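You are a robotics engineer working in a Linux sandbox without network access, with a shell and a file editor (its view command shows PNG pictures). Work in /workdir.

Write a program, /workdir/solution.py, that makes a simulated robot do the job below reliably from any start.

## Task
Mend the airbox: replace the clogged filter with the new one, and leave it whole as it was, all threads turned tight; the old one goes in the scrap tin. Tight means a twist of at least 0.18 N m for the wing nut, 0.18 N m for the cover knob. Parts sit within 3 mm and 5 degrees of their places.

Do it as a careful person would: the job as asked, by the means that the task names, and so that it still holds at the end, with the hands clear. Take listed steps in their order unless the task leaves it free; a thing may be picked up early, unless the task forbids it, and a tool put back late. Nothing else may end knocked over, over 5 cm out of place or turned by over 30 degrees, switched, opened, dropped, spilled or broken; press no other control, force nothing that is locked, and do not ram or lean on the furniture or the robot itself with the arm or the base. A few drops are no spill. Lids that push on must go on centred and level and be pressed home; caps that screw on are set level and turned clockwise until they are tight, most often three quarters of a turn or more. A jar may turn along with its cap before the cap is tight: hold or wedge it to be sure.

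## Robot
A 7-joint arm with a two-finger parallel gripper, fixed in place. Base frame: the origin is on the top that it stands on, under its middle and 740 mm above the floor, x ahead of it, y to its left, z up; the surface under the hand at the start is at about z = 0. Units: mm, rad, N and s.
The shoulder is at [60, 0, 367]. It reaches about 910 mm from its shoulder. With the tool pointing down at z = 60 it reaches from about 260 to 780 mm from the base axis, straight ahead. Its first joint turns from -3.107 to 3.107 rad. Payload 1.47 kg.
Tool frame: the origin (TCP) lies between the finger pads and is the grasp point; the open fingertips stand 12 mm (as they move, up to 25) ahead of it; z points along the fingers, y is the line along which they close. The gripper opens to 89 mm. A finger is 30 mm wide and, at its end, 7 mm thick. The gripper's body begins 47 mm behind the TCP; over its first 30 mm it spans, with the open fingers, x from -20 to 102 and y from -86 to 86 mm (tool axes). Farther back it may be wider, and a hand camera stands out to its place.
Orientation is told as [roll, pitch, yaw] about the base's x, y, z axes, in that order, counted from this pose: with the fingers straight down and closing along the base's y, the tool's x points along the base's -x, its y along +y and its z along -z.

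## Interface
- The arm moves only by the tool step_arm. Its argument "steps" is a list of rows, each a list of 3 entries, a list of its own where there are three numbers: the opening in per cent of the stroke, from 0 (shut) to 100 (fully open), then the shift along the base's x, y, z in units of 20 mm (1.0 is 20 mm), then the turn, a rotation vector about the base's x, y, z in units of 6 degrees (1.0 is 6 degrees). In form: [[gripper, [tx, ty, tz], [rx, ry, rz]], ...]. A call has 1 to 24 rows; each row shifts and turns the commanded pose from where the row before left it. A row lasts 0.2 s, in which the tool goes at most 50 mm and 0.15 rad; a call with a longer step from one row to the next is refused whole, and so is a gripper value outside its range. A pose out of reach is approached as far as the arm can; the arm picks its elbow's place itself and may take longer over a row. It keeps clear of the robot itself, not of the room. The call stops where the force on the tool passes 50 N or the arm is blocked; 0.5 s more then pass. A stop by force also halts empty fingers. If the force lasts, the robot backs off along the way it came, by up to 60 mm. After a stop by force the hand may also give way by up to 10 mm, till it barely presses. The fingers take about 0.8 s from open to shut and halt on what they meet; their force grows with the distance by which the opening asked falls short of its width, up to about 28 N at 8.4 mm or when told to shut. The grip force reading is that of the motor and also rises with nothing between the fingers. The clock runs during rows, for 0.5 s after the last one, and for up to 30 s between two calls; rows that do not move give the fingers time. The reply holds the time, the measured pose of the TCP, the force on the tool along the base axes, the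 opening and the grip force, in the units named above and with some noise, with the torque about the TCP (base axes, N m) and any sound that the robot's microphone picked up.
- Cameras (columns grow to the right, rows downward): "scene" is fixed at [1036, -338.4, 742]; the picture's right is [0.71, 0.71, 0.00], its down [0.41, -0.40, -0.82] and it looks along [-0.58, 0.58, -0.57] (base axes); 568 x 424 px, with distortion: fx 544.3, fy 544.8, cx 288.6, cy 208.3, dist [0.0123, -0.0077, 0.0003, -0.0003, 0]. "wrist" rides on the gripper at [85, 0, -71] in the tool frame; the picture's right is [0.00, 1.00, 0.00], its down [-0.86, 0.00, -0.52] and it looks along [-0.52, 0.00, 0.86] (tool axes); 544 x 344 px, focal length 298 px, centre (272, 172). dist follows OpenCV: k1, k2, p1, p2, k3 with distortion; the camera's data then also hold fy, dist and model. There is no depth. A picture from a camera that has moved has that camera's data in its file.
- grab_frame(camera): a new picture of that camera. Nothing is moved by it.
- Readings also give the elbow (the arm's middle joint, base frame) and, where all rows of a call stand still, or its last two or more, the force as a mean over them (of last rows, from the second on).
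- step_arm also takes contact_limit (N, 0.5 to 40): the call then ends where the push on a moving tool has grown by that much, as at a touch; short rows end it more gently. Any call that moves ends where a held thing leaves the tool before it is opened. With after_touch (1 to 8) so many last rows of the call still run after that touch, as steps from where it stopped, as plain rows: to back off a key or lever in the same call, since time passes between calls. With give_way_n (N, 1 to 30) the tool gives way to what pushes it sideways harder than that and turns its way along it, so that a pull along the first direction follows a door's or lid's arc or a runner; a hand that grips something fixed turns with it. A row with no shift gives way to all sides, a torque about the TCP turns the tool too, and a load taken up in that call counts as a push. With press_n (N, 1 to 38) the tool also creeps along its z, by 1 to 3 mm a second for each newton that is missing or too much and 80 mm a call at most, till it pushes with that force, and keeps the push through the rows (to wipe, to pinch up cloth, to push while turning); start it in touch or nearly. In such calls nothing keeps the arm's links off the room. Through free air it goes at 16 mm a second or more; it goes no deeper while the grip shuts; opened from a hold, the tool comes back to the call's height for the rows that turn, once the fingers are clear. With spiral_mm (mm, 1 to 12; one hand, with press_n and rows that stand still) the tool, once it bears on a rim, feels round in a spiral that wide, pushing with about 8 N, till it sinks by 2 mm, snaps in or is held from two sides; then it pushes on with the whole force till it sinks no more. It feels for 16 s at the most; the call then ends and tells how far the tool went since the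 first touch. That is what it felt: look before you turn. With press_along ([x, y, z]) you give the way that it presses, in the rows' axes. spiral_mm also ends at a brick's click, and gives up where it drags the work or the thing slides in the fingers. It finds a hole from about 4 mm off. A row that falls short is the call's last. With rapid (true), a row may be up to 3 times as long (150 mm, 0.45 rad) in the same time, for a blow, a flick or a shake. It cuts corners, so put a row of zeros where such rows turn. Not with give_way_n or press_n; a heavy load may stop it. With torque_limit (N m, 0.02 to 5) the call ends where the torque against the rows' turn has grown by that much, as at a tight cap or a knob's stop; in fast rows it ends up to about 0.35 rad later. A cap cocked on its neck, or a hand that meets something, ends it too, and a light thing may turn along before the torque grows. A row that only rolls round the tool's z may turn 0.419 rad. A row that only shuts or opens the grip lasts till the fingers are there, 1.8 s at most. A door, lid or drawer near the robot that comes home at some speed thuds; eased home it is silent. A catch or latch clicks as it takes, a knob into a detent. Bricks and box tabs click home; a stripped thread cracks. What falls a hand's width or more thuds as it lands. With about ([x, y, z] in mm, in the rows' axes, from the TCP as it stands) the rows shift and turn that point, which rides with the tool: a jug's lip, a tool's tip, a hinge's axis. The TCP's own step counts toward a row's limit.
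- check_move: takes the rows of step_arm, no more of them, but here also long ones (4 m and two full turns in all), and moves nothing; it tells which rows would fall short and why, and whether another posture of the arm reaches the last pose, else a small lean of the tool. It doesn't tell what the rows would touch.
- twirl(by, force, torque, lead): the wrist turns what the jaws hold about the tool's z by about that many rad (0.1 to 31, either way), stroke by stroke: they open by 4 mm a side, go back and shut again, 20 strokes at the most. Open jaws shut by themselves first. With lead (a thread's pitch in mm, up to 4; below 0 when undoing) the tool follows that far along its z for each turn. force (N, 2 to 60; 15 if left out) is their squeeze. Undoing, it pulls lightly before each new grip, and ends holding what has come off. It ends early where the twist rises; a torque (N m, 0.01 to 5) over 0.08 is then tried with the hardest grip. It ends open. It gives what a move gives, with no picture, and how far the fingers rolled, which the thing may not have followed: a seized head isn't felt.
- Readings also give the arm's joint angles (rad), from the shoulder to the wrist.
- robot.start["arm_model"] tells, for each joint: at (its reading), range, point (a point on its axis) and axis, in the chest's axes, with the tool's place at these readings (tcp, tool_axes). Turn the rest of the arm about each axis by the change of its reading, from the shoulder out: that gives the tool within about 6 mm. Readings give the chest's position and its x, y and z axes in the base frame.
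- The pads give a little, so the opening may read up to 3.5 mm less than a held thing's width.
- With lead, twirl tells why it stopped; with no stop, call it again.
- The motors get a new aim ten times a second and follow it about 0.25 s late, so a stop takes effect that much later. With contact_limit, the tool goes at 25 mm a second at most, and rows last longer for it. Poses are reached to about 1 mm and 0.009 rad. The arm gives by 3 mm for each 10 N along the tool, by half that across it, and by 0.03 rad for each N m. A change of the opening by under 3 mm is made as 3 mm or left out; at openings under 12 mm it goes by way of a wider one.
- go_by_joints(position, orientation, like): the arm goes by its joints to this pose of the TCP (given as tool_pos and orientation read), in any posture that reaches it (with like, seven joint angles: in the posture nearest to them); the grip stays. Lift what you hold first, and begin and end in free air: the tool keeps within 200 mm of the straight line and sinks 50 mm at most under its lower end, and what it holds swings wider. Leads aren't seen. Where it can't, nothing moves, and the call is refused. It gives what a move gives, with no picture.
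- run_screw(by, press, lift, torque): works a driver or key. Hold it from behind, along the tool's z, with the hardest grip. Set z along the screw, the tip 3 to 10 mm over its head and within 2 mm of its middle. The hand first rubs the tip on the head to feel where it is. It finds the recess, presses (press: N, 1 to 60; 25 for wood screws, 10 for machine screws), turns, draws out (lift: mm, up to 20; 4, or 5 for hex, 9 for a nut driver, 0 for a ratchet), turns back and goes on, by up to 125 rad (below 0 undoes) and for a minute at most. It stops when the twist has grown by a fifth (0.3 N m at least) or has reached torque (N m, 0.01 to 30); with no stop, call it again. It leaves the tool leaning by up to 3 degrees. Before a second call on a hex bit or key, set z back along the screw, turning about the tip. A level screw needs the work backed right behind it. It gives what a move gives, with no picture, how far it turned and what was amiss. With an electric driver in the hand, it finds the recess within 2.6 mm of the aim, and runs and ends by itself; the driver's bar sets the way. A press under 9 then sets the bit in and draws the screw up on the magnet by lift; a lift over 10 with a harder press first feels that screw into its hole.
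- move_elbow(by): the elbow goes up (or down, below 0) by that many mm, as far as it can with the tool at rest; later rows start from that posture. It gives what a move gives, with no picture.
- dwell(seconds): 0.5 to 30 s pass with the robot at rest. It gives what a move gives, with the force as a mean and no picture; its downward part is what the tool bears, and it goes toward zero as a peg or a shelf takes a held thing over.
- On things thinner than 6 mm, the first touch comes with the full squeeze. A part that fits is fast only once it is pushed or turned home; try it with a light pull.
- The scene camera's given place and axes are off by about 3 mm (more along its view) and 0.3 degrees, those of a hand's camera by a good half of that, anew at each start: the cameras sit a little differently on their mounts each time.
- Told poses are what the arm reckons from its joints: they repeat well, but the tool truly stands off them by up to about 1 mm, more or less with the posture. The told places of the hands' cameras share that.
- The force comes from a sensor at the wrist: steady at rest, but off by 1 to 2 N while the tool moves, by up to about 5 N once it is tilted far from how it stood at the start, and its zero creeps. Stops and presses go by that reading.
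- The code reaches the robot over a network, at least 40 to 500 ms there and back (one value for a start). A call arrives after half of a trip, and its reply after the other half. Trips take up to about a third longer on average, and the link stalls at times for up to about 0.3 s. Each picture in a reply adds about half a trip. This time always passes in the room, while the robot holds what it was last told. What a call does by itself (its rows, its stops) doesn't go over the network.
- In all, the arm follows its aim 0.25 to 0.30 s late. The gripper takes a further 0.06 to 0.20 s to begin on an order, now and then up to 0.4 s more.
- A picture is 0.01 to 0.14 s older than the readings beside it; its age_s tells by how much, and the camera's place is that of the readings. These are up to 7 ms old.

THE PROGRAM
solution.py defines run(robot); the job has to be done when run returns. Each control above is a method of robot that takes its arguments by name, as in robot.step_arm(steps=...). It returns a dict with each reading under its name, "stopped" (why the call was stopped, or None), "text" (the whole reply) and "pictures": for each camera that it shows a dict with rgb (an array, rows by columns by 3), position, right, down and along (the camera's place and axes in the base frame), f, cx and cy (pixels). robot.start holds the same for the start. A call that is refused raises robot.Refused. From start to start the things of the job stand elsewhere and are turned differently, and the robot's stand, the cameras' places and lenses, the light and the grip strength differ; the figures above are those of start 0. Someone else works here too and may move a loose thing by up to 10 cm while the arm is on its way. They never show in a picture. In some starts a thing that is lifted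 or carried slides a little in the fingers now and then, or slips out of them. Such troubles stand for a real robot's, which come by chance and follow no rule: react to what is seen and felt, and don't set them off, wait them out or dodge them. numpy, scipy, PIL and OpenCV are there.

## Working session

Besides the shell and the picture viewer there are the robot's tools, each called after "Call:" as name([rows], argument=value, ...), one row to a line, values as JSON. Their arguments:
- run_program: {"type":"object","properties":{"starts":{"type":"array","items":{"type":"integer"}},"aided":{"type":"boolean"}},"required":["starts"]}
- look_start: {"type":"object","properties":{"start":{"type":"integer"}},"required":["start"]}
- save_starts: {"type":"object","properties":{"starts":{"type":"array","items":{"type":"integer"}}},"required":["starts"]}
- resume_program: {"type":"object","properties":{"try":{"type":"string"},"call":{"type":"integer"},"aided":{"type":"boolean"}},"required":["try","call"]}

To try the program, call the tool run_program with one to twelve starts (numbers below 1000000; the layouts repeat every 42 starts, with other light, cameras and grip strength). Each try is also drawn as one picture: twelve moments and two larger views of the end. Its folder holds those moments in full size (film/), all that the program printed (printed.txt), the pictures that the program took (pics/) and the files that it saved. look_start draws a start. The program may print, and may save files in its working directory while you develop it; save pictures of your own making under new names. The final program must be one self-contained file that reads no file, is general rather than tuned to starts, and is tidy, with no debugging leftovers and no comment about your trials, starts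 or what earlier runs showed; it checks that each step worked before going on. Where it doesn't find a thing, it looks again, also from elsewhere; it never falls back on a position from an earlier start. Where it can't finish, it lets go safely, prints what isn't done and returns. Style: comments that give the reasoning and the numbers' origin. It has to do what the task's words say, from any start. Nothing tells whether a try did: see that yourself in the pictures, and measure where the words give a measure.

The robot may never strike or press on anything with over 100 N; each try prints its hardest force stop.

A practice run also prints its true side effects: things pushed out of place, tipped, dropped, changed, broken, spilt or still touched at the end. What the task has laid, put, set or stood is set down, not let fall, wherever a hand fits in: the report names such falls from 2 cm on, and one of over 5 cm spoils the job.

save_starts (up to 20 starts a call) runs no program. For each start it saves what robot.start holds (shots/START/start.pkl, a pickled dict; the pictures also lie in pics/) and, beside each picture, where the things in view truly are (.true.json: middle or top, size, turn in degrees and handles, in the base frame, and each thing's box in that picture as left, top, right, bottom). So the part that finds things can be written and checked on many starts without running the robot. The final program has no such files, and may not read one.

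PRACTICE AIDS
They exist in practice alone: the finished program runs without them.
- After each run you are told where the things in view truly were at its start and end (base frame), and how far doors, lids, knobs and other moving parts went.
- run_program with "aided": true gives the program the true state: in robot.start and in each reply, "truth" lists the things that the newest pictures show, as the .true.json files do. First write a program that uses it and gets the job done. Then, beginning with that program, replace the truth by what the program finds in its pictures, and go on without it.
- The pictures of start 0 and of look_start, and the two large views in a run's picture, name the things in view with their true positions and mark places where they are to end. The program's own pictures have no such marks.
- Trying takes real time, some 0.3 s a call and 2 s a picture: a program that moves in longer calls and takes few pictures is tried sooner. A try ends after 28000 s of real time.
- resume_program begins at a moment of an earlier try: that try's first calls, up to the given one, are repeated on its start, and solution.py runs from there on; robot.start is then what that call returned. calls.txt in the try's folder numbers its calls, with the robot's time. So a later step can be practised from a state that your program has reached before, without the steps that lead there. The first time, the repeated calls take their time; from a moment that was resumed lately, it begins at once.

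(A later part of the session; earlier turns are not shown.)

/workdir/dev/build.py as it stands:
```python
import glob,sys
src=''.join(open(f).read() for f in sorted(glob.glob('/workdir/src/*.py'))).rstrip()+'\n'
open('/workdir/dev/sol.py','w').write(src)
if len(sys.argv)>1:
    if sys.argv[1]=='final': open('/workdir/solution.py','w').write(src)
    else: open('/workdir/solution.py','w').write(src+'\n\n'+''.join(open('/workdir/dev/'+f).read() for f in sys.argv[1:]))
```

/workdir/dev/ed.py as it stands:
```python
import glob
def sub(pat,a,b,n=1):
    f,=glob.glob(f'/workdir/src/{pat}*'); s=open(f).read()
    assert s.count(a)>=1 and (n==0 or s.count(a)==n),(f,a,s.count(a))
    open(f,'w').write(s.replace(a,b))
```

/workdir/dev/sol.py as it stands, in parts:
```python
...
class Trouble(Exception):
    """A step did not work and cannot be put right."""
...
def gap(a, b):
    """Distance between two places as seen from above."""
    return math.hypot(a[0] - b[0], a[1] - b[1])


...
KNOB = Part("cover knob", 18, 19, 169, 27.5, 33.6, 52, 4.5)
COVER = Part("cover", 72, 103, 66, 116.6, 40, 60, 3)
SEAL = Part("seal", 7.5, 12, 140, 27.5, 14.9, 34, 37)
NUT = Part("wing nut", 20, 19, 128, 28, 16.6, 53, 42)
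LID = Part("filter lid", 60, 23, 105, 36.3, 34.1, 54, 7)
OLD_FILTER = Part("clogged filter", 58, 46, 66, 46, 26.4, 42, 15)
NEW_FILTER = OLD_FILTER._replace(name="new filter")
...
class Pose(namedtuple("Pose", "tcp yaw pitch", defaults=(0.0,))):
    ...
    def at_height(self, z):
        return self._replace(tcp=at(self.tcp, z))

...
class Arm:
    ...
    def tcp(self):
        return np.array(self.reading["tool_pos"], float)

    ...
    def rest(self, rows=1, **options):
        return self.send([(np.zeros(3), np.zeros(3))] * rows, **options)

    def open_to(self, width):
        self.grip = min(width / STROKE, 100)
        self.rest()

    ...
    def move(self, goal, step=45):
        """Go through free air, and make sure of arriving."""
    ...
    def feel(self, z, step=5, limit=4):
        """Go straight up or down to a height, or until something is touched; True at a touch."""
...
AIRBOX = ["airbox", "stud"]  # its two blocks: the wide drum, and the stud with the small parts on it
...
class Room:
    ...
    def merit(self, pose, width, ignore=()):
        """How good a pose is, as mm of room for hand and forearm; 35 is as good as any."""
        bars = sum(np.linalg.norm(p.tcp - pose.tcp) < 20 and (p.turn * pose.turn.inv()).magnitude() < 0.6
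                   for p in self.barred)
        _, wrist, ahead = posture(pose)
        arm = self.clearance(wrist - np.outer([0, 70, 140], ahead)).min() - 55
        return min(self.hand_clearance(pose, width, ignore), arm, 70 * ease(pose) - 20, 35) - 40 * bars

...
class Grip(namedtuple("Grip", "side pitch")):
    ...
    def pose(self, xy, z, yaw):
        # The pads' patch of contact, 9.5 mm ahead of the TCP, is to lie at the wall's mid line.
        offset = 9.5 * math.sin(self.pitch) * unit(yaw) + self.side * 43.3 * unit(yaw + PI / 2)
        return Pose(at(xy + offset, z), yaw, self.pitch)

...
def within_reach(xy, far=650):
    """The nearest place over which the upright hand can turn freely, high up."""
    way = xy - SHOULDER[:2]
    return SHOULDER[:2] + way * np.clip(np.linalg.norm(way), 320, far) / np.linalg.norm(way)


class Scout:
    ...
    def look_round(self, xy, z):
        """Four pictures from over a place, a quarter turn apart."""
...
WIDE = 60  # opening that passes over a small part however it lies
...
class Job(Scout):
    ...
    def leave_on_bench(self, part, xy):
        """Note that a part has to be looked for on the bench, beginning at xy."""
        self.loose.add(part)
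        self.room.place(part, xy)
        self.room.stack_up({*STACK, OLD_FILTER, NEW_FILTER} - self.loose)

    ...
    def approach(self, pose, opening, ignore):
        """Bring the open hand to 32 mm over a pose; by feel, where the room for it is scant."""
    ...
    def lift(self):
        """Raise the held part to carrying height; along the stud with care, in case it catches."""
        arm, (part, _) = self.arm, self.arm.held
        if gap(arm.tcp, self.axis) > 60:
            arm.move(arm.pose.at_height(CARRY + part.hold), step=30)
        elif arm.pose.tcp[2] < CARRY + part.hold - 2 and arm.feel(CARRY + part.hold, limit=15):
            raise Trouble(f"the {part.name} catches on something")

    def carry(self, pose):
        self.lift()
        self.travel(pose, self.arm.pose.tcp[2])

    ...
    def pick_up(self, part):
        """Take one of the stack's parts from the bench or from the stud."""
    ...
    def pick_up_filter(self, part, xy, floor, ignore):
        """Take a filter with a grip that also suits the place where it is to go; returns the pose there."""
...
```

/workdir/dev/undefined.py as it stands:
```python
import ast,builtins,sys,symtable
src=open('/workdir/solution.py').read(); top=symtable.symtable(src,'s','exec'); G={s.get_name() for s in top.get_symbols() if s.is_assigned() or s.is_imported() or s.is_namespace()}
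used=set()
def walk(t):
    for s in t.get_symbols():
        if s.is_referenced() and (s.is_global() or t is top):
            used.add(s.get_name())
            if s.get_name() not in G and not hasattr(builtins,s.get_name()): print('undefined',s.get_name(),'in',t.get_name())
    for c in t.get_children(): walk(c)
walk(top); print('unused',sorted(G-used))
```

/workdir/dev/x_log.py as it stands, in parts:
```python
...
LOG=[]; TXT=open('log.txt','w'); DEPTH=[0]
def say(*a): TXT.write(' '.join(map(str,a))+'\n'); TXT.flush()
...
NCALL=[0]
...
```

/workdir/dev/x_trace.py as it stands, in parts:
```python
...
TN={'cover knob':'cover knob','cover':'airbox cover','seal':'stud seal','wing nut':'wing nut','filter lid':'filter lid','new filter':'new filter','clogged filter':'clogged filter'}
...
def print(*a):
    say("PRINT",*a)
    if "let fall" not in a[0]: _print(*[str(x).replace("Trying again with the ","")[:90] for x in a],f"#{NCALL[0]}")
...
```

View /tmp/a.png

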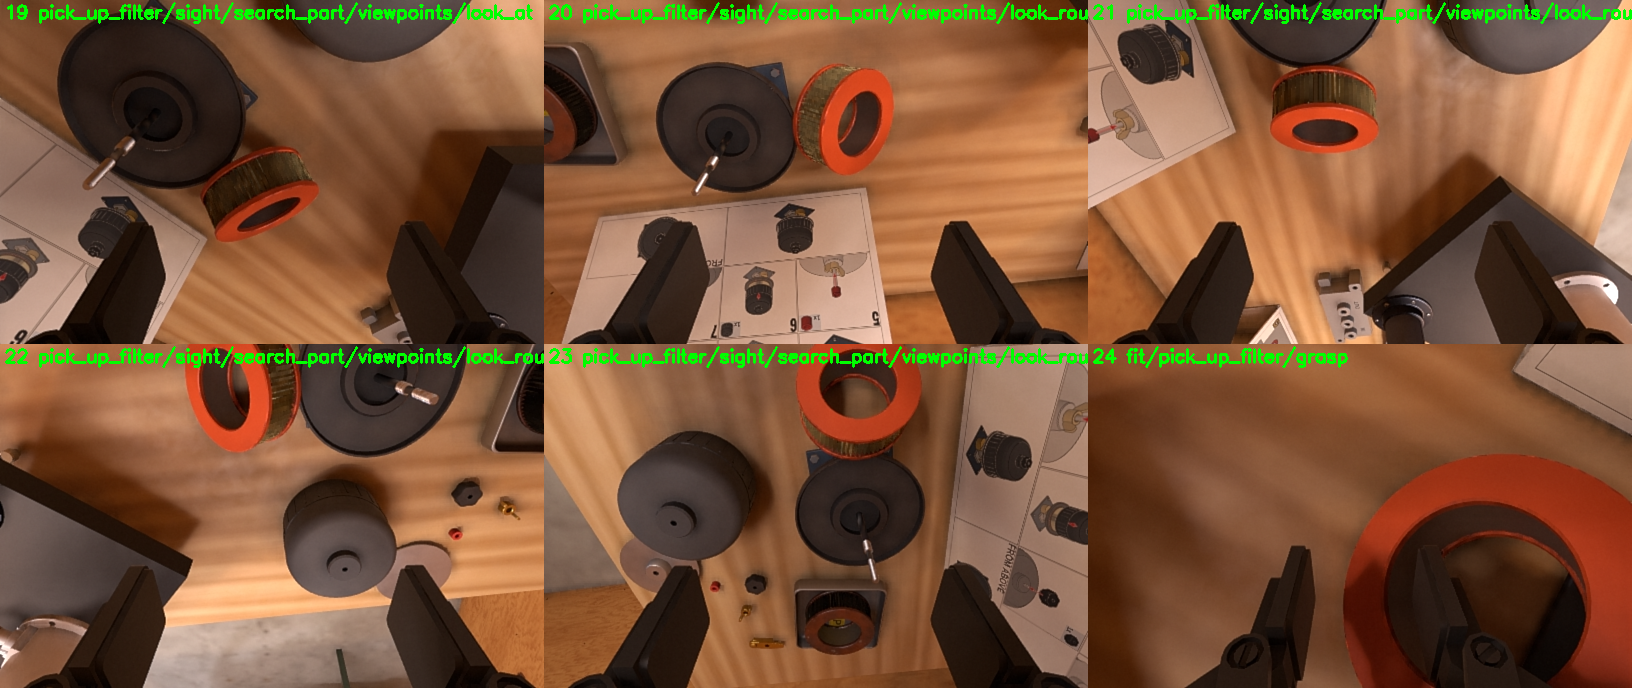

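```bash
cd /workdir && python3 - <<'E'
import glob,re
for f in sorted(glob.glob('runs/0*/log.txt')):
    T=open(f).read().split('\n')
    for i,l in enumerate(T):
        if l.startswith('DROP') and not any('let fall' in x for x in T[max(0,i-4):i]): print(f[5:16],re.sub(r'\.0','',l[5:]))
E
cat dev/x_drop2.py
```

```text
031_start0/ cover hand [480, 240, 221] fall 104 r 0 -> [480, 239, 117] tilt 0 moved 1 #252
032_start13 wing nut hand [429, 290, 164] fall 136 r 1 -> unseen #676
032_start13 wing nut hand [197, 379, 39] fall 11 r 248 -> unseen #896
032_start14 wing nut hand [520, 35, 225] fall 197 r 291 -> [552, 80, 9] tilt 90 moved 55 #803
032_start14 wing nut hand [562, 4, 79] fall 51 r 340 -> [552, 80, 9] tilt 90 moved 77 #841
032_start14 wing nut hand [567, 7, 63] fall 35 r 341 -> [552, 80, 9] tilt 90 moved 75 #877
032_start16 cover hand [251, 422, 315] fall 198 r 223 -> [246, 425, 51] tilt 0 moved 6 #219
032_start18 cover knob hand [120, -561, 82] fall 54 r 173 -> [196, -538, 10] tilt 180 moved 79 #216
032_start5/ cover knob hand [599, 357, 226] fall 198 r 182 -> [608, 360, 10] tilt 0 moved 9 #213
032_start5/ wing nut hand [669, 332, 82] fall 54 r 243 -> [667, 331, 10] tilt 0 moved 2 #490
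032_start5/ wing nut hand [669, 332, 128] fall 100 r 243 -> [669, 330, 10] tilt 0 moved 2 #538
032_start5/ cover knob hand [600, 353, 225] fall 198 r 182 -> [603, 349, 10] tilt 0 moved 5 #1133
033_start18 filter lid hand [31, -381, 138] fall 102 r 300 -> [30, -383, 12] tilt 0 moved 2 #454
033_start18 wing nut hand [78, -393, 224] fall 196 r 254 -> [115, -412, 10] tilt 0 moved 42 #585
033_start18 wing nut hand [115, -412, 225] fall 197 r 212 -> [115, -413, 10] tilt 0 moved 1 #636
033_start18 cover hand [294, -527, 198] fall 82 r 5 -> [291, -529, 120] tilt 3 moved 4 #946
033_start26 cover knob hand [-31, 468, 224] fall 197 r 206 -> [-29, 477, 10] tilt 180 moved 10 #129
033_start26 cover knob hand [460, 397, 186] fall 158 r 311 -> [466, 411, 10] tilt 0 moved 15 #260
034_start29 filter lid hand [510, -60, 153] fall 116 r 326 -> [505, -59, 12] tilt 0 moved 5 #336
034_start43 filter lid hand [100, -540, 233] fall 197 r 210 -> [61, -521, 12] tilt 0 moved 43 #311
034_start44 cover hand [591, 38, 304] fall 187 r 229 -> [568, 38, 51] tilt 0 moved 23 #470
034_start49 new filter hand [122, 410, 243] fall 197 r 109 -> [72, 423, 54] tilt 42 moved 52 #291
034_start53 filter lid hand [161, 411, 235] fall 198 r 279 -> [152, 443, 12] tilt 0 moved 33 #243
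034_start53 filter lid hand [152, 442, 138] fall 102 r 305 -> [155, 441, 12] tilt 0 moved 3 #260
034_start55 filter lid hand [580, 22, 201] fall 165 r 308 -> [578, 19, 12] tilt 0 moved 3 #316
# ======== development: let small parts fall on purpose, once each way
import random
traced(Job,'turn_over','look_closely','stand_up')
_lie=lie_of
def lie_of(views,part,xy,floor):
    r=_lie(views,part,xy,floor); t=[x for x in LOG[-1]['truth'] if x['name']==TN[part.name]]
    say('LIE',part.name,xy.round().tolist(),floor,'->',r and (r.xy.round().tolist(),round(math.degrees(r.tilt)),round(math.degrees(r.azimuth))),'true',t and (t[0]['centre'],t[0]['tilt']),f'#{NCALL[0]}'); return r
DONE=set()
def let_fall(self,pose):
    arm=self.arm; part=arm.held[0]; arm.fly(pose); arm.held=None; arm.open_to(60); arm.rest(4); raise Slipped('let fall')
_sd=Job.set_down
def sd(self,pose,early=30):
    part=self.arm.held[0]; random.seed(int(self.axis.sum()*1000)+len(part.name))
    if part in SHAPES and (part,0) not in DONE:
        DONE.add((part,0)); let_fall(self,pose.at_height(pose.tcp[2]+random.uniform(50,110)))
    return _sd(self,pose,early)
Job.set_down=sd
_so=Job.slide_on
def so(self,pose):
    part=self.arm.held[0]; random.seed(int(self.axis.sum()*1000)+len(part.name))
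    if part in (NUT,SEAL) and (part,1) not in DONE:
        DONE.add((part,1)); r=random.choice((2,35,40)); p=pose._replace(tcp=pose.tcp+at(r*unit(pose.yaw+PI),0)); self.carry(p)
        let_fall(self,p.at_height(part.hold+(185 if r<10 else 140)))
    return _so(self,pose)
Job.slide_on=so
```

```bash
cd /workdir/dev && cat > x_drop3.py <<'E'
# ======== development: let the wide parts fall near the airbox, and log how they land
import random
def fall(self,part,goal,lo,hi):
    arm=self.arm; self.lift(); random.seed(int(self.axis.sum()*1e5)+len(part.name)); r=random.uniform(lo,hi)
    grip=arm.held[1]; way=(goal-self.axis)/gap(goal,self.axis)
    yaw=arm.pose.yaw if gap(arm.tcp,self.axis)<60 else self.far.yaw
    self.carry(grip.pose(self.axis+r*way,arm.pose.tcp[2],yaw)); arm.held=None; arm.open_to(part.opening+10); arm.rest(10)
    arm.move(arm.pose.at_height(330)); arm.move(arm.pose._replace(pitch=0)); arm.open_to(89); n=len(LOG); self.look_round(within_reach(self.axis+60*way),330)
    t=[x for e in LOG[n:] for x in e['truth'] if x['name']==TN[part.name]]
    t=t and t[-1]; R=t and round(gap(t['centre'],self.axis))
    _print('FALL',part.name,round(r),'->',t and (R,round(t['centre'][2]),t['tilt']),'pic',n)
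    say('FALL',part.name,round(r),'->',t and (R,round(t['centre'][2]),t['tilt']),'pic',n,f'#{NCALL[0]}')
    self.leave_on_bench(part,np.array(t['centre'][:2]) if t else goal)
    if t and R<80: raise Trouble('x')
def f_stack(self,part):
    self.pick_up(part); fall(self,part,self.spots[part],60 if part is COVER else 10,140)
def f_old(self,part):
    self.pick_up_filter(part,self.room.blocks['tin'].xy,4,['tin']); fall(self,part,self.room.blocks['tin'].xy,40,130)
def f_new(self,part):
    xy=self.room.blocks[part.name].xy; self.far=self.pick_up_filter(part,self.axis,66,AIRBOX); fall(self,part,xy,10,130)
def steps(self):
    return [('',self.take_off,KNOB),('',lambda p:f_stack(self,p),COVER),('',self.take_off,SEAL),('',self.take_off,NUT),('',lambda p:f_stack(self,p),LID),('',lambda p:f_old(self,p),OLD_FILTER),('',lambda p:f_new(self,p),NEW_FILTER)]
Job.steps=steps
E
python3 build.py x_log.py x_trace.py x_drop3.py && python3 undefined.py
```

```text
unused ['STK']
```

Call:
run_program(starts=[3,4,6,8,9,10,12,13,14,15,17,19], aided=true)

```text
start 3: the program ran to its end; ended at 466 s after 300 calls; force stops 0; side effects: air clogged was dropped, not set down; picture: runs/035_start3/film.png
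truly, at the start (base frame, mm): new filter middle [325.0, 261.0, 23.0], turned -137.0 degrees; airbox cover middle [480.0, 290.0, 117.0], turned 0.0 degrees; cover knob middle [480.0, 290.0, 178.0], turned 0.0 degrees; air scrap top [715.0, 303.0, 4.0], turned -8.0 degrees
truly, at the end (base frame, mm): new filter middle [323.0, 258.0, 23.0], turned -137.0 degrees; filter lid middle [587.0, 105.0, 12.0], turned 120.0 degrees; airbox cover middle [127.0, 530.0, 51.0], turned 140.0 degrees; wing nut middle [536.0, 88.0, 12.0], turned 152.0 degrees; cover knob middle [449.0, 121.0, 10.0], turned -15.0 degrees; clogged filter middle [530.0, 275.0, 126.0], turned 77.0 degrees; air scrap top [715.0, 303.0, 4.0], turned -8.0 degrees; leaflet middle [649.0, 538.0, 133.0], turned -4.0 degrees; scrap tin middle [715.0, 303.0, 14.0], turned -8.0 degrees; rocker arm middle [780.0, 98.0, 7.0], turned -12.0 degrees
FALL cover 118 -> (427, 51, 180) pic 9
FALL filter lid 40 -> (214, 12, 177) pic 17
FALL clogged filter 93 -> (53, 126, 78) pic 21
Giving up: x. Not done: , . #299

start 4: the program ran to its end; ended at 532 s after 353 calls; force stops 0; side effects: air cover on the floor; air clogged was dropped, not set down; picture: runs/035_start4/film.png
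truly, at the start (base frame, mm): new filter middle [250.0, 249.0, 23.0], turned 149.0 degrees; airbox cover middle [430.0, 240.0, 117.0], turned 0.0 degrees; cover knob middle [430.0, 240.0, 178.0], turned 0.0 degrees; air scrap top [637.0, 239.0, 4.0], turned -22.0 degrees
truly, at the end (base frame, mm): new filter middle [429.0, 225.0, 96.0], turned 151.0 degrees; filter lid middle [491.0, 19.0, 12.0], turned 19.0 degrees; stud seal middle [569.0, 100.0, 6.0], turned 11.0 degrees; airbox cover middle [38.0, -258.0, -689.0], turned 50.0 degrees; wing nut middle [571.0, 20.0, 10.0], turned 115.0 degrees; cover knob middle [515.0, 141.0, 10.0], turned 130.0 degrees; clogged filter middle [654.0, 245.0, 27.0], turned 151.0 degrees; air scrap top [638.0, 239.0, 4.0], turned -22.0 degrees; leaflet middle [452.0, 472.0, 133.0], turned 1.0 degrees; scrap tin middle [638.0, 239.0, 14.0], turned -22.0 degrees
FALL cover 70 -> (634, -689, 0) pic 9
FALL filter lid 27 -> (230, 12, 180) pic 17
FALL clogged filter 42 -> (224, 27, 180) pic 21
FALL new filter 26 -> (16, 96, 7) pic 27
Giving up: x. Not done: . #352

start 6: the program ran to its end; ended at 551 s after 340 calls; force stops 0; side effects: air clogged was dropped, not set down; air lid was dropped, not set down; air element was dropped, not set down; air cover was dropped, not set down; picture: runs/035_start6/film.png
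truly, at the start (base frame, mm): new filter middle [219.0, -344.0, 23.0], turned 175.0 degrees; airbox cover middle [290.0, -530.0, 117.0], turned -90.0 degrees; cover knob middle [290.0, -530.0, 178.0], turned -90.0 degrees; air scrap top [282.0, -784.0, 4.0], turned -68.0 degrees; vent plug middle [258.0, -95.0, 9.0], turned -90.0 degrees; gear cover middle [345.0, 0.0, 23.0], turned -90.0 degrees; oil seal middle [258.0, -40.0, 4.0], turned -90.0 degrees
truly, at the end (base frame, mm): new filter middle [130.0, -359.0, 37.0], turned -79.0 degrees; filter lid middle [72.0, -391.0, 12.0], turned -144.0 degrees; stud seal middle [120.0, -590.0, 6.0], turned -135.0 degrees; airbox cover middle [463.0, -180.0, 51.0], turned 39.0 degrees; wing nut middle [152.0, -674.0, 10.0], turned 3.0 degrees; cover knob middle [118.0, -506.0, 10.0], turned -108.0 degrees; clogged filter middle [99.0, -746.0, 23.0], turned -3.0 degrees; air scrap top [282.0, -784.0, 4.0], turned -68.0 degrees; scrap tin middle [282.0, -784.0, 14.0], turned -68.0 degrees
FALL cover 134 -> (389, 51, 180) pic 9
FALL filter lid 64 -> (259, 12, 180) pic 17
FALL clogged filter 85 -> (289, 23, 180) pic 21
FALL new filter 60 -> (234, 37, 165) pic 27
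The airbox is mended, and the clogged filter is in the tin. #339

start 8: the program ran to its end; ended at 528 s after 344 calls; force stops 0; side effects: air cover on the floor; air clogged was dropped, not set down; air lid was dropped, not set down; air cover was dropped, not set down; air element was dropped, not set down; picture: runs/035_start8/film.png
truly, at the start (base frame, mm): new filter middle [306.0, 186.0, 23.0], turned 4.0 degrees; airbox cover middle [480.0, 240.0, 117.0], turned 0.0 degrees; cover knob middle [480.0, 240.0, 178.0], turned 0.0 degrees; air scrap top [653.0, 231.0, 4.0], turned -9.0 degrees
truly, at the end (base frame, mm): new filter middle [250.0, 154.0, 23.0], turned -137.0 degrees; filter lid middle [582.0, 94.0, 12.0], turned 13.0 degrees; stud seal middle [610.0, 19.0, 6.0], turned 73.0 degrees; wing nut middle [703.0, 69.0, 10.0], turned 58.0 degrees; cover knob middle [674.0, 74.0, 10.0], turned -143.0 degrees; clogged filter middle [669.0, 239.0, 27.0], turned -33.0 degrees; air scrap top [654.0, 232.0, 4.0], turned -9.0 degrees; leaflet middle [545.0, 445.0, 133.0], turned 4.0 degrees; scrap tin middle [654.0, 232.0, 14.0], turned -9.0 degrees
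FALL cover 119 -> (821, -671, 91) pic 9
FALL filter lid 62 -> (178, 12, 180) pic 17
FALL clogged filter 118 -> (188, 27, 0) pic 21
FALL new filter 58 -> (246, 23, 180) pic 27
The airbox is mended, and the clogged filter is in the tin. #343

start 9: the program ran to its end; ended at 468 s after 335 calls; force stops 0; side effects: air clogged was dropped, not set down; picture: runs/035_start9/film.png
truly, at the start (base frame, mm): new filter middle [262.0, 260.0, 23.0], turned -122.0 degrees; airbox cover middle [430.0, 290.0, 117.0], turned 0.0 degrees; cover knob middle [430.0, 290.0, 178.0], turned 0.0 degrees; air scrap top [664.0, 269.0, 4.0], turned -37.0 degrees
truly, at the end (base frame, mm): new filter middle [449.0, 278.0, 97.0], turned -150.0 degrees; filter lid middle [493.0, 95.0, 13.0], turned 41.0 degrees; stud seal middle [552.0, 150.0, 6.0], turned -44.0 degrees; airbox cover middle [290.0, 40.0, 51.0], turned -65.0 degrees; wing nut middle [249.0, 382.0, 10.0], turned 103.0 degrees; cover knob middle [436.0, 109.0, 10.0], turned -170.0 degrees; clogged filter middle [571.0, 336.0, 39.0], turned 34.0 degrees; air scrap top [664.0, 269.0, 4.0], turned -37.0 degrees; leaflet middle [513.0, 571.0, 133.0], turned -2.0 degrees; scrap tin middle [664.0, 269.0, 14.0], turned -37.0 degrees
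FALL cover 84 -> (287, 51, 180) pic 9
FALL filter lid 60 -> (206, 13, 175) pic 17
FALL clogged filter 75 -> (148, 39, 18) pic 21
FALL new filter 56 -> (23, 97, 2) pic 27
Giving up: x. Not done: . #334

start 10: the program ran to its end; ended at 492 s after 296 calls; force stops 0; side effects: air cover on the floor; picture: runs/035_start10/film.png
truly, at the start (base frame, mm): new filter middle [28.0, 355.0, 23.0], turned -115.0 degrees; airbox cover middle [99.0, 509.0, 117.0], turned 45.0 degrees; cover knob middle [99.0, 509.0, 178.0], turned 45.0 degrees; air scrap top [277.0, 637.0, 4.0], turned 44.0 degrees; leaflet middle [44.0, 808.0, 133.0], turned 47.0 degrees
truly, at the end (base frame, mm): new filter middle [28.0, 355.0, 23.0], turned -115.0 degrees; filter lid middle [170.0, 412.0, 16.0], turned 45.0 degrees; wing nut middle [-61.0, 489.0, 10.0], turned -152.0 degrees; cover knob middle [219.0, 381.0, 10.0], turned 17.0 degrees; clogged filter middle [141.0, 540.0, 126.0], turned 87.0 degrees; air scrap top [277.0, 637.0, 4.0], turned 44.0 degrees; scrap tin middle [277.0, 637.0, 14.0], turned 44.0 degrees; leaflet middle [44.0, 808.0, 133.0], turned 47.0 degrees
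FALL cover 99 -> (511, -671, 91) pic 9
FALL filter lid 140 -> (120, 16, 9) pic 17
FALL clogged filter 57 -> (51, 126, 79) pic 21
Giving up: x. Not done: , . #295

start 12: the program ran to its end; ended at 525 s after 339 calls; force stops 0; side effects: air clogged was dropped, not set down; picture: runs/035_start12/film.png
truly, at the start (base frame, mm): new filter middle [341.0, 79.0, 23.0], turned -121.0 degrees; airbox cover middle [380.0, 240.0, 117.0], turned 0.0 degrees; cover knob middle [380.0, 240.0, 178.0], turned 0.0 degrees; air scrap top [616.0, 203.0, 4.0], turned -14.0 degrees; leaflet middle [523.0, 485.0, 133.0], turned 10.0 degrees
truly, at the end (base frame, mm): new filter middle [208.0, 45.0, 23.0], turned 32.0 degrees; filter lid middle [425.0, 165.0, 58.0], turned 23.0 degrees; stud seal middle [550.0, 60.0, 6.0], turned 12.0 degrees; wing nut middle [460.0, 1.0, 10.0], turned 89.0 degrees; cover knob middle [480.0, 71.0, 10.0], turned -150.0 degrees; clogged filter middle [614.0, 316.0, 40.0], turned -139.0 degrees; air scrap top [616.0, 203.0, 4.0], turned -14.0 degrees; scrap tin middle [616.0, 203.0, 14.0], turned -14.0 degrees; leaflet middle [523.0, 485.0, 133.0], turned 10.0 degrees
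FALL cover 82 -> (262, 51, 180) pic 9
FALL filter lid 91 -> (89, 59, 78) pic 17
FALL clogged filter 110 -> (247, 40, 161) pic 21
FALL new filter 85 -> (260, 23, 180) pic 27
The airbox is mended, and the clogged filter is in the tin. #338

start 13: the program ran to its end; ended at 432 s after 272 calls; force stops 0; side effects: air cover on the floor; picture: runs/035_start13/film.png
truly, at the start (base frame, mm): new filter middle [269.0, 189.0, 23.0], turned 109.0 degrees; airbox cover middle [430.0, 290.0, 117.0], turned 0.0 degrees; cover knob middle [430.0, 290.0, 178.0], turned 0.0 degrees; air scrap top [617.0, 279.0, 4.0], turned 6.0 degrees; leaflet middle [502.0, 523.0, 133.0], turned -9.0 degrees; scrap tin middle [617.0, 279.0, 14.0], turned 6.0 degrees
truly, at the end (base frame, mm): new filter middle [269.0, 189.0, 23.0], turned 109.0 degrees; filter lid middle [461.0, 267.0, 144.0], turned -6.0 degrees; stud seal middle [580.0, 131.0, 6.0], turned 60.0 degrees; wing nut middle [198.0, 392.0, 10.0], turned 148.0 degrees; cover knob middle [258.0, 341.0, 10.0], turned -118.0 degrees; clogged filter middle [430.0, 291.0, 89.0], turned 0.0 degrees; air scrap top [617.0, 279.0, 4.0], turned 6.0 degrees; scrap tin middle [617.0, 279.0, 14.0], turned 6.0 degrees; leaflet middle [502.0, 523.0, 133.0], turned -9.0 degrees; rocker arm middle [730.0, 98.0, 7.0], turned -12.0 degrees
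FALL cover 75 -> (752, -671, 91) pic 9
FALL filter lid 42 -> (40, 144, 51) pic 17
Giving up: x. Not done: , , . #271

start 14: the program ran to its end; ended at 559 s after 405 calls; force stops 0; side effects: air cover on the floor; air clogged was dropped, not set down; picture: runs/035_start14/film.png
truly, at the start (base frame, mm): new filter middle [187.0, 255.0, 23.0], turned -98.0 degrees; airbox cover middle [380.0, 290.0, 117.0], turned 0.0 degrees; cover knob middle [380.0, 290.0, 178.0], turned 0.0 degrees; air scrap top [629.0, 290.0, 4.0], turned -1.0 degrees
truly, at the end (base frame, mm): new filter middle [388.0, 414.0, 58.0], turned -179.0 degrees; filter lid middle [243.0, 316.0, 12.0], turned 2.0 degrees; stud seal middle [521.0, 151.0, 6.0], turned -1.0 degrees; wing nut middle [539.0, 92.0, 10.0], turned 100.0 degrees; cover knob middle [450.0, 121.0, 10.0], turned 105.0 degrees; clogged filter middle [567.0, 398.0, 40.0], turned -164.0 degrees; air scrap top [629.0, 290.0, 4.0], turned -1.0 degrees; leaflet middle [382.0, 535.0, 133.0], turned 3.0 degrees; scrap tin middle [629.0, 290.0, 14.0], turned -1.0 degrees
FALL cover 74 -> (344, -671, 91) pic 9
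seal: it slipped out of the fingers. #155
FALL filter lid 37 -> (108, 45, 45) pic 24
FALL clogged filter 97 -> (216, 40, 161) pic 28
FALL new filter 35 -> (124, 58, 90) pic 34
The airbox is mended, and the clogged filter is in the tin. #403

start 15: the program ran to its end; ended at 495 s after 338 calls; force stops 0; side effects: air cover on the floor; air clogged was dropped, not set down; picture: runs/035_start15/film.png
truly, at the start (base frame, mm): new filter middle [248.0, 366.0, 23.0], turned 88.0 degrees; airbox cover middle [241.0, 580.0, 117.0], turned 45.0 degrees; cover knob middle [241.0, 580.0, 178.0], turned 45.0 degrees; air scrap top [449.0, 584.0, 4.0], turned 32.0 degrees
truly, at the end (base frame, mm): new filter middle [239.0, 523.0, 132.0], turned 72.0 degrees; filter lid middle [156.0, 553.0, 58.0], turned 87.0 degrees; stud seal middle [40.0, 530.0, 6.0], turned 117.0 degrees; airbox cover middle [1079.0, -330.0, -689.0], turned -34.0 degrees; wing nut middle [100.0, 389.0, 10.0], turned -151.0 degrees; cover knob middle [102.0, 470.0, 10.0], turned -75.0 degrees; clogged filter middle [365.0, 530.0, 43.0], turned 36.0 degrees; air scrap top [449.0, 584.0, 4.0], turned 32.0 degrees; scrap tin middle [449.0, 584.0, 14.0], turned 32.0 degrees; leaflet middle [145.0, 834.0, 133.0], turned 50.0 degrees
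FALL cover 95 -> (1237, -689, 0) pic 9
FALL filter lid 101 -> (87, 59, 75) pic 17
FALL clogged filter 97 -> (134, 43, 22) pic 21
FALL new filter 94 -> (56, 132, 54) pic 27
Giving up: x. Not done: . #337

start 17: the program ran to its end; ended at 517 s after 340 calls; force stops 0; side effects: air clogged was dropped, not set down; air cover was dropped, not set down; air lid was dropped, not set down; air element was dropped, not set down; picture: runs/035_start17/film.png
truly, at the start (base frame, mm): new filter middle [333.0, 183.0, 23.0], turned 1.0 degrees; airbox cover middle [480.0, 290.0, 117.0], turned 0.0 degrees; cover knob middle [480.0, 290.0, 178.0], turned 0.0 degrees; air scrap top [683.0, 276.0, 4.0], turned 26.0 degrees
truly, at the end (base frame, mm): new filter middle [302.0, 94.0, 23.0], turned -87.0 degrees; filter lid middle [448.0, 45.0, 12.0], turned -16.0 degrees; stud seal middle [291.0, 319.0, 6.0], turned -64.0 degrees; airbox cover middle [624.0, 32.0, 51.0], turned 52.0 degrees; wing nut middle [218.0, 360.0, 10.0], turned 164.0 degrees; cover knob middle [480.0, -34.0, 10.0], turned 65.0 degrees; clogged filter middle [699.0, 274.0, 27.0], turned 173.0 degrees; air scrap top [684.0, 277.0, 4.0], turned 26.0 degrees; leaflet middle [524.0, 503.0, 133.0], turned 1.0 degrees; scrap tin middle [684.0, 277.0, 14.0], turned 26.0 degrees
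FALL cover 139 -> (296, 51, 180) pic 9
FALL filter lid 73 -> (248, 12, 180) pic 17
FALL clogged filter 40 -> (220, 27, 180) pic 21
FALL new filter 68 -> (265, 23, 180) pic 27
The airbox is mended, and the clogged filter is in the tin. #339

start 19: the program ran to its end; ended at 515 s after 331 calls; force stops 0; side effects: air cover on the floor; air clogged was dropped, not set down; air cover was dropped, not set down; air element was dropped, not set down; air lid was dropped, not set down; picture: runs/035_start19/film.png
truly, at the start (base frame, mm): new filter middle [271.0, 253.0, 23.0], turned -14.0 degrees; airbox cover middle [430.0, 290.0, 117.0], turned 0.0 degrees; cover knob middle [430.0, 290.0, 178.0], turned 0.0 degrees; air scrap top [614.0, 336.0, 4.0], turned 2.0 degrees
truly, at the end (base frame, mm): new filter middle [189.0, 200.0, 23.0], turned -42.0 degrees; filter lid middle [441.0, 203.0, 59.0], turned 3.0 degrees; stud seal middle [221.0, 359.0, 6.0], turned -33.0 degrees; wing nut middle [159.0, 381.0, 10.0], turned 164.0 degrees; cover knob middle [439.0, 108.0, 10.0], turned -164.0 degrees; clogged filter middle [565.0, 421.0, 84.0], turned -99.0 degrees; air scrap top [614.0, 336.0, 4.0], turned 2.0 degrees; leaflet middle [434.0, 552.0, 133.0], turned -5.0 degrees; scrap tin middle [614.0, 336.0, 14.0], turned 2.0 degrees
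FALL cover 67 -> (1262, -689, 0) pic 9
FALL filter lid 93 -> (87, 60, 78) pic 17
FALL clogged filter 57 -> (190, 84, 92) pic 21
FALL new filter 86 -> (255, 23, 180) pic 27
The airbox is mended, and the clogged filter is in the tin. #330
```

```bash
cd /workdir/dev && python3 - <<'E'
from ed import sub
J='60'
sub(J,'''    def approach(self, pose, opening, ignore):
        """Bring the open hand to 32 mm over a pose; by feel, where the room for it is scant."""''','''    def approach(self, pose, opening):
        """Bring the open hand to 32 mm over a pose; by feel, as things may have been moved or have toppled."""''')
sub(J,'''            if self.room.merit(pose, opening, ignore) < 5 and arm.feel(z):
''','''            if arm.feel(z):
''')
sub(J,'''            arm.move(pose.at_height(z), step=30)
''','''            arm.move(pose.at_height(z))
''')
sub(J,'self.approach(pose, part.opening, [part.name] if part in self.loose else AIRBOX)','self.approach(pose, part.opening)')
sub(J,'self.approach(pose, WIDE, [part.name] + AIRBOX * bool(lie.floor))','self.approach(pose, WIDE)')
E
python3 build.py x_log.py x_trace.py && python3 undefined.py
```

```text
unused ['STK']
```

Call:
run_program(starts=[52,54,56,57,58,59,60,61,63,64,65,66], aided=true)

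```text
start 52: the program ran to its end; ended at 960 s after 543 calls; force stops 0; side effects: none; picture: runs/036_start52/film.png
truly, at the start (base frame, mm): new filter middle [28.0, 355.0, 23.0], turned -115.0 degrees; airbox cover middle [99.0, 509.0, 117.0], turned 45.0 degrees; cover knob middle [99.0, 509.0, 178.0], turned 45.0 degrees; air scrap top [277.0, 637.0, 4.0], turned 44.0 degrees
truly, at the end (base frame, mm): airbox cover middle [99.0, 510.0, 117.0], turned 45.0 degrees; cover knob middle [99.0, 509.0, 178.0], turned 115.0 degrees; clogged filter middle [277.0, 631.0, 27.0], turned -94.0 degrees; air scrap top [277.0, 637.0, 4.0], turned 44.0 degrees; scrap tin middle [277.0, 637.0, 14.0], turned 44.0 degrees; leaflet middle [44.0, 808.0, 133.0], turned 47.0 degrees
The airbox is mended, and the clogged filter is in the tin. #542

start 54: the program ran to its end; ended at 973 s after 541 calls; force stops 0; side effects: none; picture: runs/036_start54/film.png
truly, at the start (base frame, mm): new filter middle [341.0, 79.0, 23.0], turned -121.0 degrees; airbox cover middle [380.0, 240.0, 117.0], turned 0.0 degrees; cover knob middle [380.0, 240.0, 178.0], turned 0.0 degrees; air scrap top [616.0, 203.0, 4.0], turned -14.0 degrees; leaflet middle [523.0, 485.0, 133.0], turned 10.0 degrees
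truly, at the end (base frame, mm): airbox cover middle [380.0, 240.0, 117.0], turned 0.0 degrees; cover knob middle [380.0, 240.0, 178.0], turned 90.0 degrees; clogged filter middle [620.0, 206.0, 27.0], turned 0.0 degrees; air scrap top [616.0, 203.0, 4.0], turned -14.0 degrees; leaflet middle [523.0, 485.0, 133.0], turned 10.0 degrees; scrap tin middle [616.0, 203.0, 14.0], turned -14.0 degrees
The airbox is mended, and the clogged filter is in the tin. #540

start 56: the program ran to its end; ended at 1094 s after 667 calls; force stops 0; side effects: none; picture: runs/036_start56/film.png
truly, at the start (base frame, mm): new filter middle [187.0, 255.0, 23.0], turned -98.0 degrees; airbox cover middle [380.0, 290.0, 117.0], turned 0.0 degrees; cover knob middle [380.0, 290.0, 178.0], turned 0.0 degrees; air scrap top [629.0, 290.0, 4.0], turned -1.0 degrees; leaflet middle [382.0, 533.0, 133.0], turned 4.0 degrees; scrap tin middle [629.0, 290.0, 14.0], turned -1.0 degrees
truly, at the end (base frame, mm): airbox cover middle [380.0, 290.0, 117.0], turned 0.0 degrees; cover knob middle [380.0, 290.0, 178.0], turned -29.0 degrees; clogged filter middle [638.0, 294.0, 27.0], turned 0.0 degrees; air scrap top [629.0, 290.0, 4.0], turned -1.0 degrees; leaflet middle [382.0, 533.0, 133.0], turned 4.0 degrees; scrap tin middle [629.0, 290.0, 14.0], turned -1.0 degrees
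new filter: the new filter has been moved. #332
new filter: the new filter does not go on. #360
new filter: the new filter cannot be set down. #368
new filter: the new filter cannot be set down. #375
The airbox is mended, and the clogged filter is in the tin. #666

start 57: the program ran to its end; ended at 1053 s after 557 calls; force stops 0; side effects: none; picture: runs/036_start57/film.png
truly, at the start (base frame, mm): new filter middle [248.0, 366.0, 23.0], turned 88.0 degrees; airbox cover middle [241.0, 580.0, 117.0], turned 45.0 degrees; cover knob middle [241.0, 580.0, 178.0], turned 45.0 degrees; air scrap top [449.0, 584.0, 4.0], turned 32.0 degrees; vent plug middle [-44.0, 250.0, 9.0], turned 45.0 degrees; flange nut middle [-7.0, 205.0, 6.0], turned 45.0 degrees; gear cover middle [-173.0, 244.0, 23.0], turned 45.0 degrees; oil seal middle [-83.0, 211.0, 4.0], turned 45.0 degrees
truly, at the end (base frame, mm): airbox cover middle [241.0, 581.0, 117.0], turned 45.0 degrees; cover knob middle [241.0, 580.0, 178.0], turned -72.0 degrees; clogged filter middle [454.0, 588.0, 27.0], turned 44.0 degrees; air scrap top [449.0, 584.0, 4.0], turned 32.0 degrees; leaflet middle [145.0, 834.0, 133.0], turned 50.0 degrees; scrap tin middle [449.0, 584.0, 14.0], turned 32.0 degrees
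seal: the seal has been moved. #451
The airbox is mended, and the clogged filter is in the tin. #556

start 58: the program ran to its end; ended at 1214 s after 634 calls; force stops 0; side effects: none; picture: runs/036_start58/film.png
truly, at the start (base frame, mm): new filter middle [248.0, 241.0, 23.0], turned 20.0 degrees; airbox cover middle [430.0, 290.0, 117.0], turned 0.0 degrees; cover knob middle [430.0, 290.0, 178.0], turned 0.0 degrees; air scrap top [611.0, 258.0, 4.0], turned 1.0 degrees
truly, at the end (base frame, mm): airbox cover middle [430.0, 290.0, 117.0], turned 6.0 degrees; cover knob middle [430.0, 290.0, 178.0], turned -159.0 degrees; clogged filter middle [611.0, 260.0, 27.0], turned -1.0 degrees; air scrap top [611.0, 258.0, 4.0], turned 1.0 degrees; scrap tin middle [611.0, 258.0, 14.0], turned 1.0 degrees; leaflet middle [620.0, 517.0, 133.0], turned -3.0 degrees
cover knob: it slipped out of the fingers. #83
new filter: the arm cannot reach a pose that it needs. #336
The airbox is mended, and the clogged filter is in the tin. #632

start 59: the program ran to its end; ended at 957 s after 579 calls; force stops 0; side effects: none; picture: runs/036_start59/film.png
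truly, at the start (base frame, mm): new filter middle [333.0, 183.0, 23.0], turned 1.0 degrees; airbox cover middle [480.0, 290.0, 117.0], turned 0.0 degrees; cover knob middle [480.0, 290.0, 178.0], turned 0.0 degrees; air scrap top [683.0, 276.0, 4.0], turned 26.0 degrees
truly, at the end (base frame, mm): airbox cover middle [480.0, 291.0, 117.0], turned 0.0 degrees; cover knob middle [480.0, 290.0, 178.0], turned -129.0 degrees; clogged filter middle [678.0, 271.0, 27.0], turned 1.0 degrees; air scrap top [683.0, 276.0, 4.0], turned 26.0 degrees; leaflet middle [524.0, 503.0, 133.0], turned 1.0 degrees; scrap tin middle [683.0, 276.0, 14.0], turned 26.0 degrees
cover: it slipped out of the fingers. #101
The airbox is mended, and the clogged filter is in the tin. #577

start 60: the program ran to its end; ended at 1032 s after 546 calls; force stops 0; side effects: none; picture: runs/036_start60/film.png
truly, at the start (base frame, mm): new filter middle [186.0, -423.0, 23.0], turned 39.0 degrees; airbox cover middle [290.0, -530.0, 117.0], turned -90.0 degrees; cover knob middle [290.0, -530.0, 178.0], turned -90.0 degrees; air scrap top [255.0, -741.0, 4.0], turned -112.0 degrees
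truly, at the end (base frame, mm): airbox cover middle [290.0, -530.0, 117.0], turned -105.0 degrees; cover knob middle [290.0, -530.0, 178.0], turned 148.0 degrees; clogged filter middle [259.0, -737.0, 27.0], turned -139.0 degrees; air scrap top [255.0, -741.0, 4.0], turned -112.0 degrees; leaflet middle [521.0, -552.0, 133.0], turned -95.0 degrees; scrap tin middle [255.0, -741.0, 14.0], turned -112.0 degrees
The airbox is mended, and the clogged filter is in the tin. #545

start 61: the program ran to its end; ended at 1187 s after 564 calls; force stops 0; side effects: none; picture: runs/036_start61/film.png
truly, at the start (base frame, mm): new filter middle [271.0, 253.0, 23.0], turned -14.0 degrees; airbox cover middle [430.0, 290.0, 117.0], turned 0.0 degrees; cover knob middle [430.0, 290.0, 178.0], turned 0.0 degrees; air scrap top [614.0, 336.0, 4.0], turned 2.0 degrees
truly, at the end (base frame, mm): airbox cover middle [429.0, 290.0, 117.0], turned 1.0 degrees; cover knob middle [430.0, 290.0, 178.0], turned 75.0 degrees; clogged filter middle [609.0, 331.0, 27.0], turned 1.0 degrees; air scrap top [614.0, 336.0, 4.0], turned 2.0 degrees; leaflet middle [434.0, 551.0, 133.0], turned -5.0 degrees; scrap tin middle [614.0, 336.0, 14.0], turned 2.0 degrees
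cover knob: the cover knob has been moved. #498
The airbox is mended, and the clogged filter is in the tin. #563

start 63: the program ran to its end; ended at 1034 s after 558 calls; force stops 0; side effects: none; picture: runs/036_start63/film.png
truly, at the start (base frame, mm): new filter middle [271.0, -87.0, 23.0], turned 174.0 degrees; airbox cover middle [474.0, -63.0, 117.0], turned -45.0 degrees; cover knob middle [474.0, -63.0, 178.0], turned -45.0 degrees; air scrap top [658.0, -209.0, 4.0], turned -17.0 degrees
truly, at the end (base frame, mm): airbox cover middle [474.0, -63.0, 117.0], turned -45.0 degrees; cover knob middle [474.0, -63.0, 178.0], turned -160.0 degrees; clogged filter middle [666.0, -206.0, 27.0], turned -45.0 degrees; air scrap top [658.0, -209.0, 4.0], turned -17.0 degrees; leaflet middle [729.0, 51.0, 133.0], turned -39.0 degrees; scrap tin middle [658.0, -209.0, 14.0], turned -17.0 degrees
The airbox is mended, and the clogged filter is in the tin. #557

start 64: the program ran to its end; ended at 1085 s after 529 calls; force stops 0; side effects: none; picture: runs/036_start64/film.png
truly, at the start (base frame, mm): new filter middle [288.0, 80.0, 23.0], turned -105.0 degrees; airbox cover middle [480.0, 240.0, 117.0], turned 0.0 degrees; cover knob middle [480.0, 240.0, 178.0], turned 0.0 degrees; air scrap top [723.0, 189.0, 4.0], turned 15.0 degrees; leaflet middle [557.0, 481.0, 133.0], turned -11.0 degrees
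truly, at the end (base frame, mm): airbox cover middle [481.0, 240.0, 117.0], turned 0.0 degrees; cover knob middle [480.0, 240.0, 178.0], turned 75.0 degrees; clogged filter middle [729.0, 193.0, 27.0], turned -1.0 degrees; air scrap top [722.0, 189.0, 4.0], turned 15.0 degrees; leaflet middle [557.0, 481.0, 133.0], turned -11.0 degrees; scrap tin middle [722.0, 189.0, 14.0], turned 15.0 degrees
The airbox is mended, and the clogged filter is in the tin. #528

start 65: the program ran to its end; ended at 1005 s after 553 calls; force stops 0; side effects: none; picture: runs/036_start65/film.png
truly, at the start (base frame, mm): new filter middle [346.0, 84.0, 23.0], turned 39.0 degrees; airbox cover middle [380.0, 240.0, 117.0], turned 0.0 degrees; cover knob middle [380.0, 240.0, 178.0], turned 0.0 degrees; air scrap top [629.0, 202.0, 4.0], turned -21.0 degrees
truly, at the end (base frame, mm): airbox cover middle [381.0, 240.0, 117.0], turned 0.0 degrees; cover knob middle [380.0, 240.0, 178.0], turned 102.0 degrees; clogged filter middle [634.0, 205.0, 27.0], turned -1.0 degrees; air scrap top [629.0, 202.0, 4.0], turned -21.0 degrees; leaflet middle [543.0, 483.0, 133.0], turned -12.0 degrees; scrap tin middle [629.0, 202.0, 14.0], turned -21.0 degrees
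The airbox is mended, and the clogged filter is in the tin. #552

start 66: the program ran to its end; ended at 964 s after 549 calls; force stops 0; side effects: none; picture: runs/036_start66/film.png
truly, at the start (base frame, mm): new filter middle [324.0, 97.0, 23.0], turned 16.0 degrees; airbox cover middle [480.0, 240.0, 117.0], turned 0.0 degrees; cover knob middle [480.0, 240.0, 178.0], turned 0.0 degrees; air scrap top [683.0, 199.0, 4.0], turned -17.0 degrees; leaflet middle [660.0, 462.0, 133.0], turned 12.0 degrees
truly, at the end (base frame, mm): airbox cover middle [480.0, 241.0, 117.0], turned 0.0 degrees; cover knob middle [480.0, 240.0, 178.0], turned 4.0 degrees; clogged filter middle [690.0, 202.0, 27.0], turned -1.0 degrees; air scrap top [683.0, 199.0, 4.0], turned -17.0 degrees; leaflet middle [660.0, 462.0, 133.0], turned 12.0 degrees; scrap tin middle [683.0, 199.0, 14.0], turned -17.0 degrees
The airbox is mended, and the clogged filter is in the tin. #548
```

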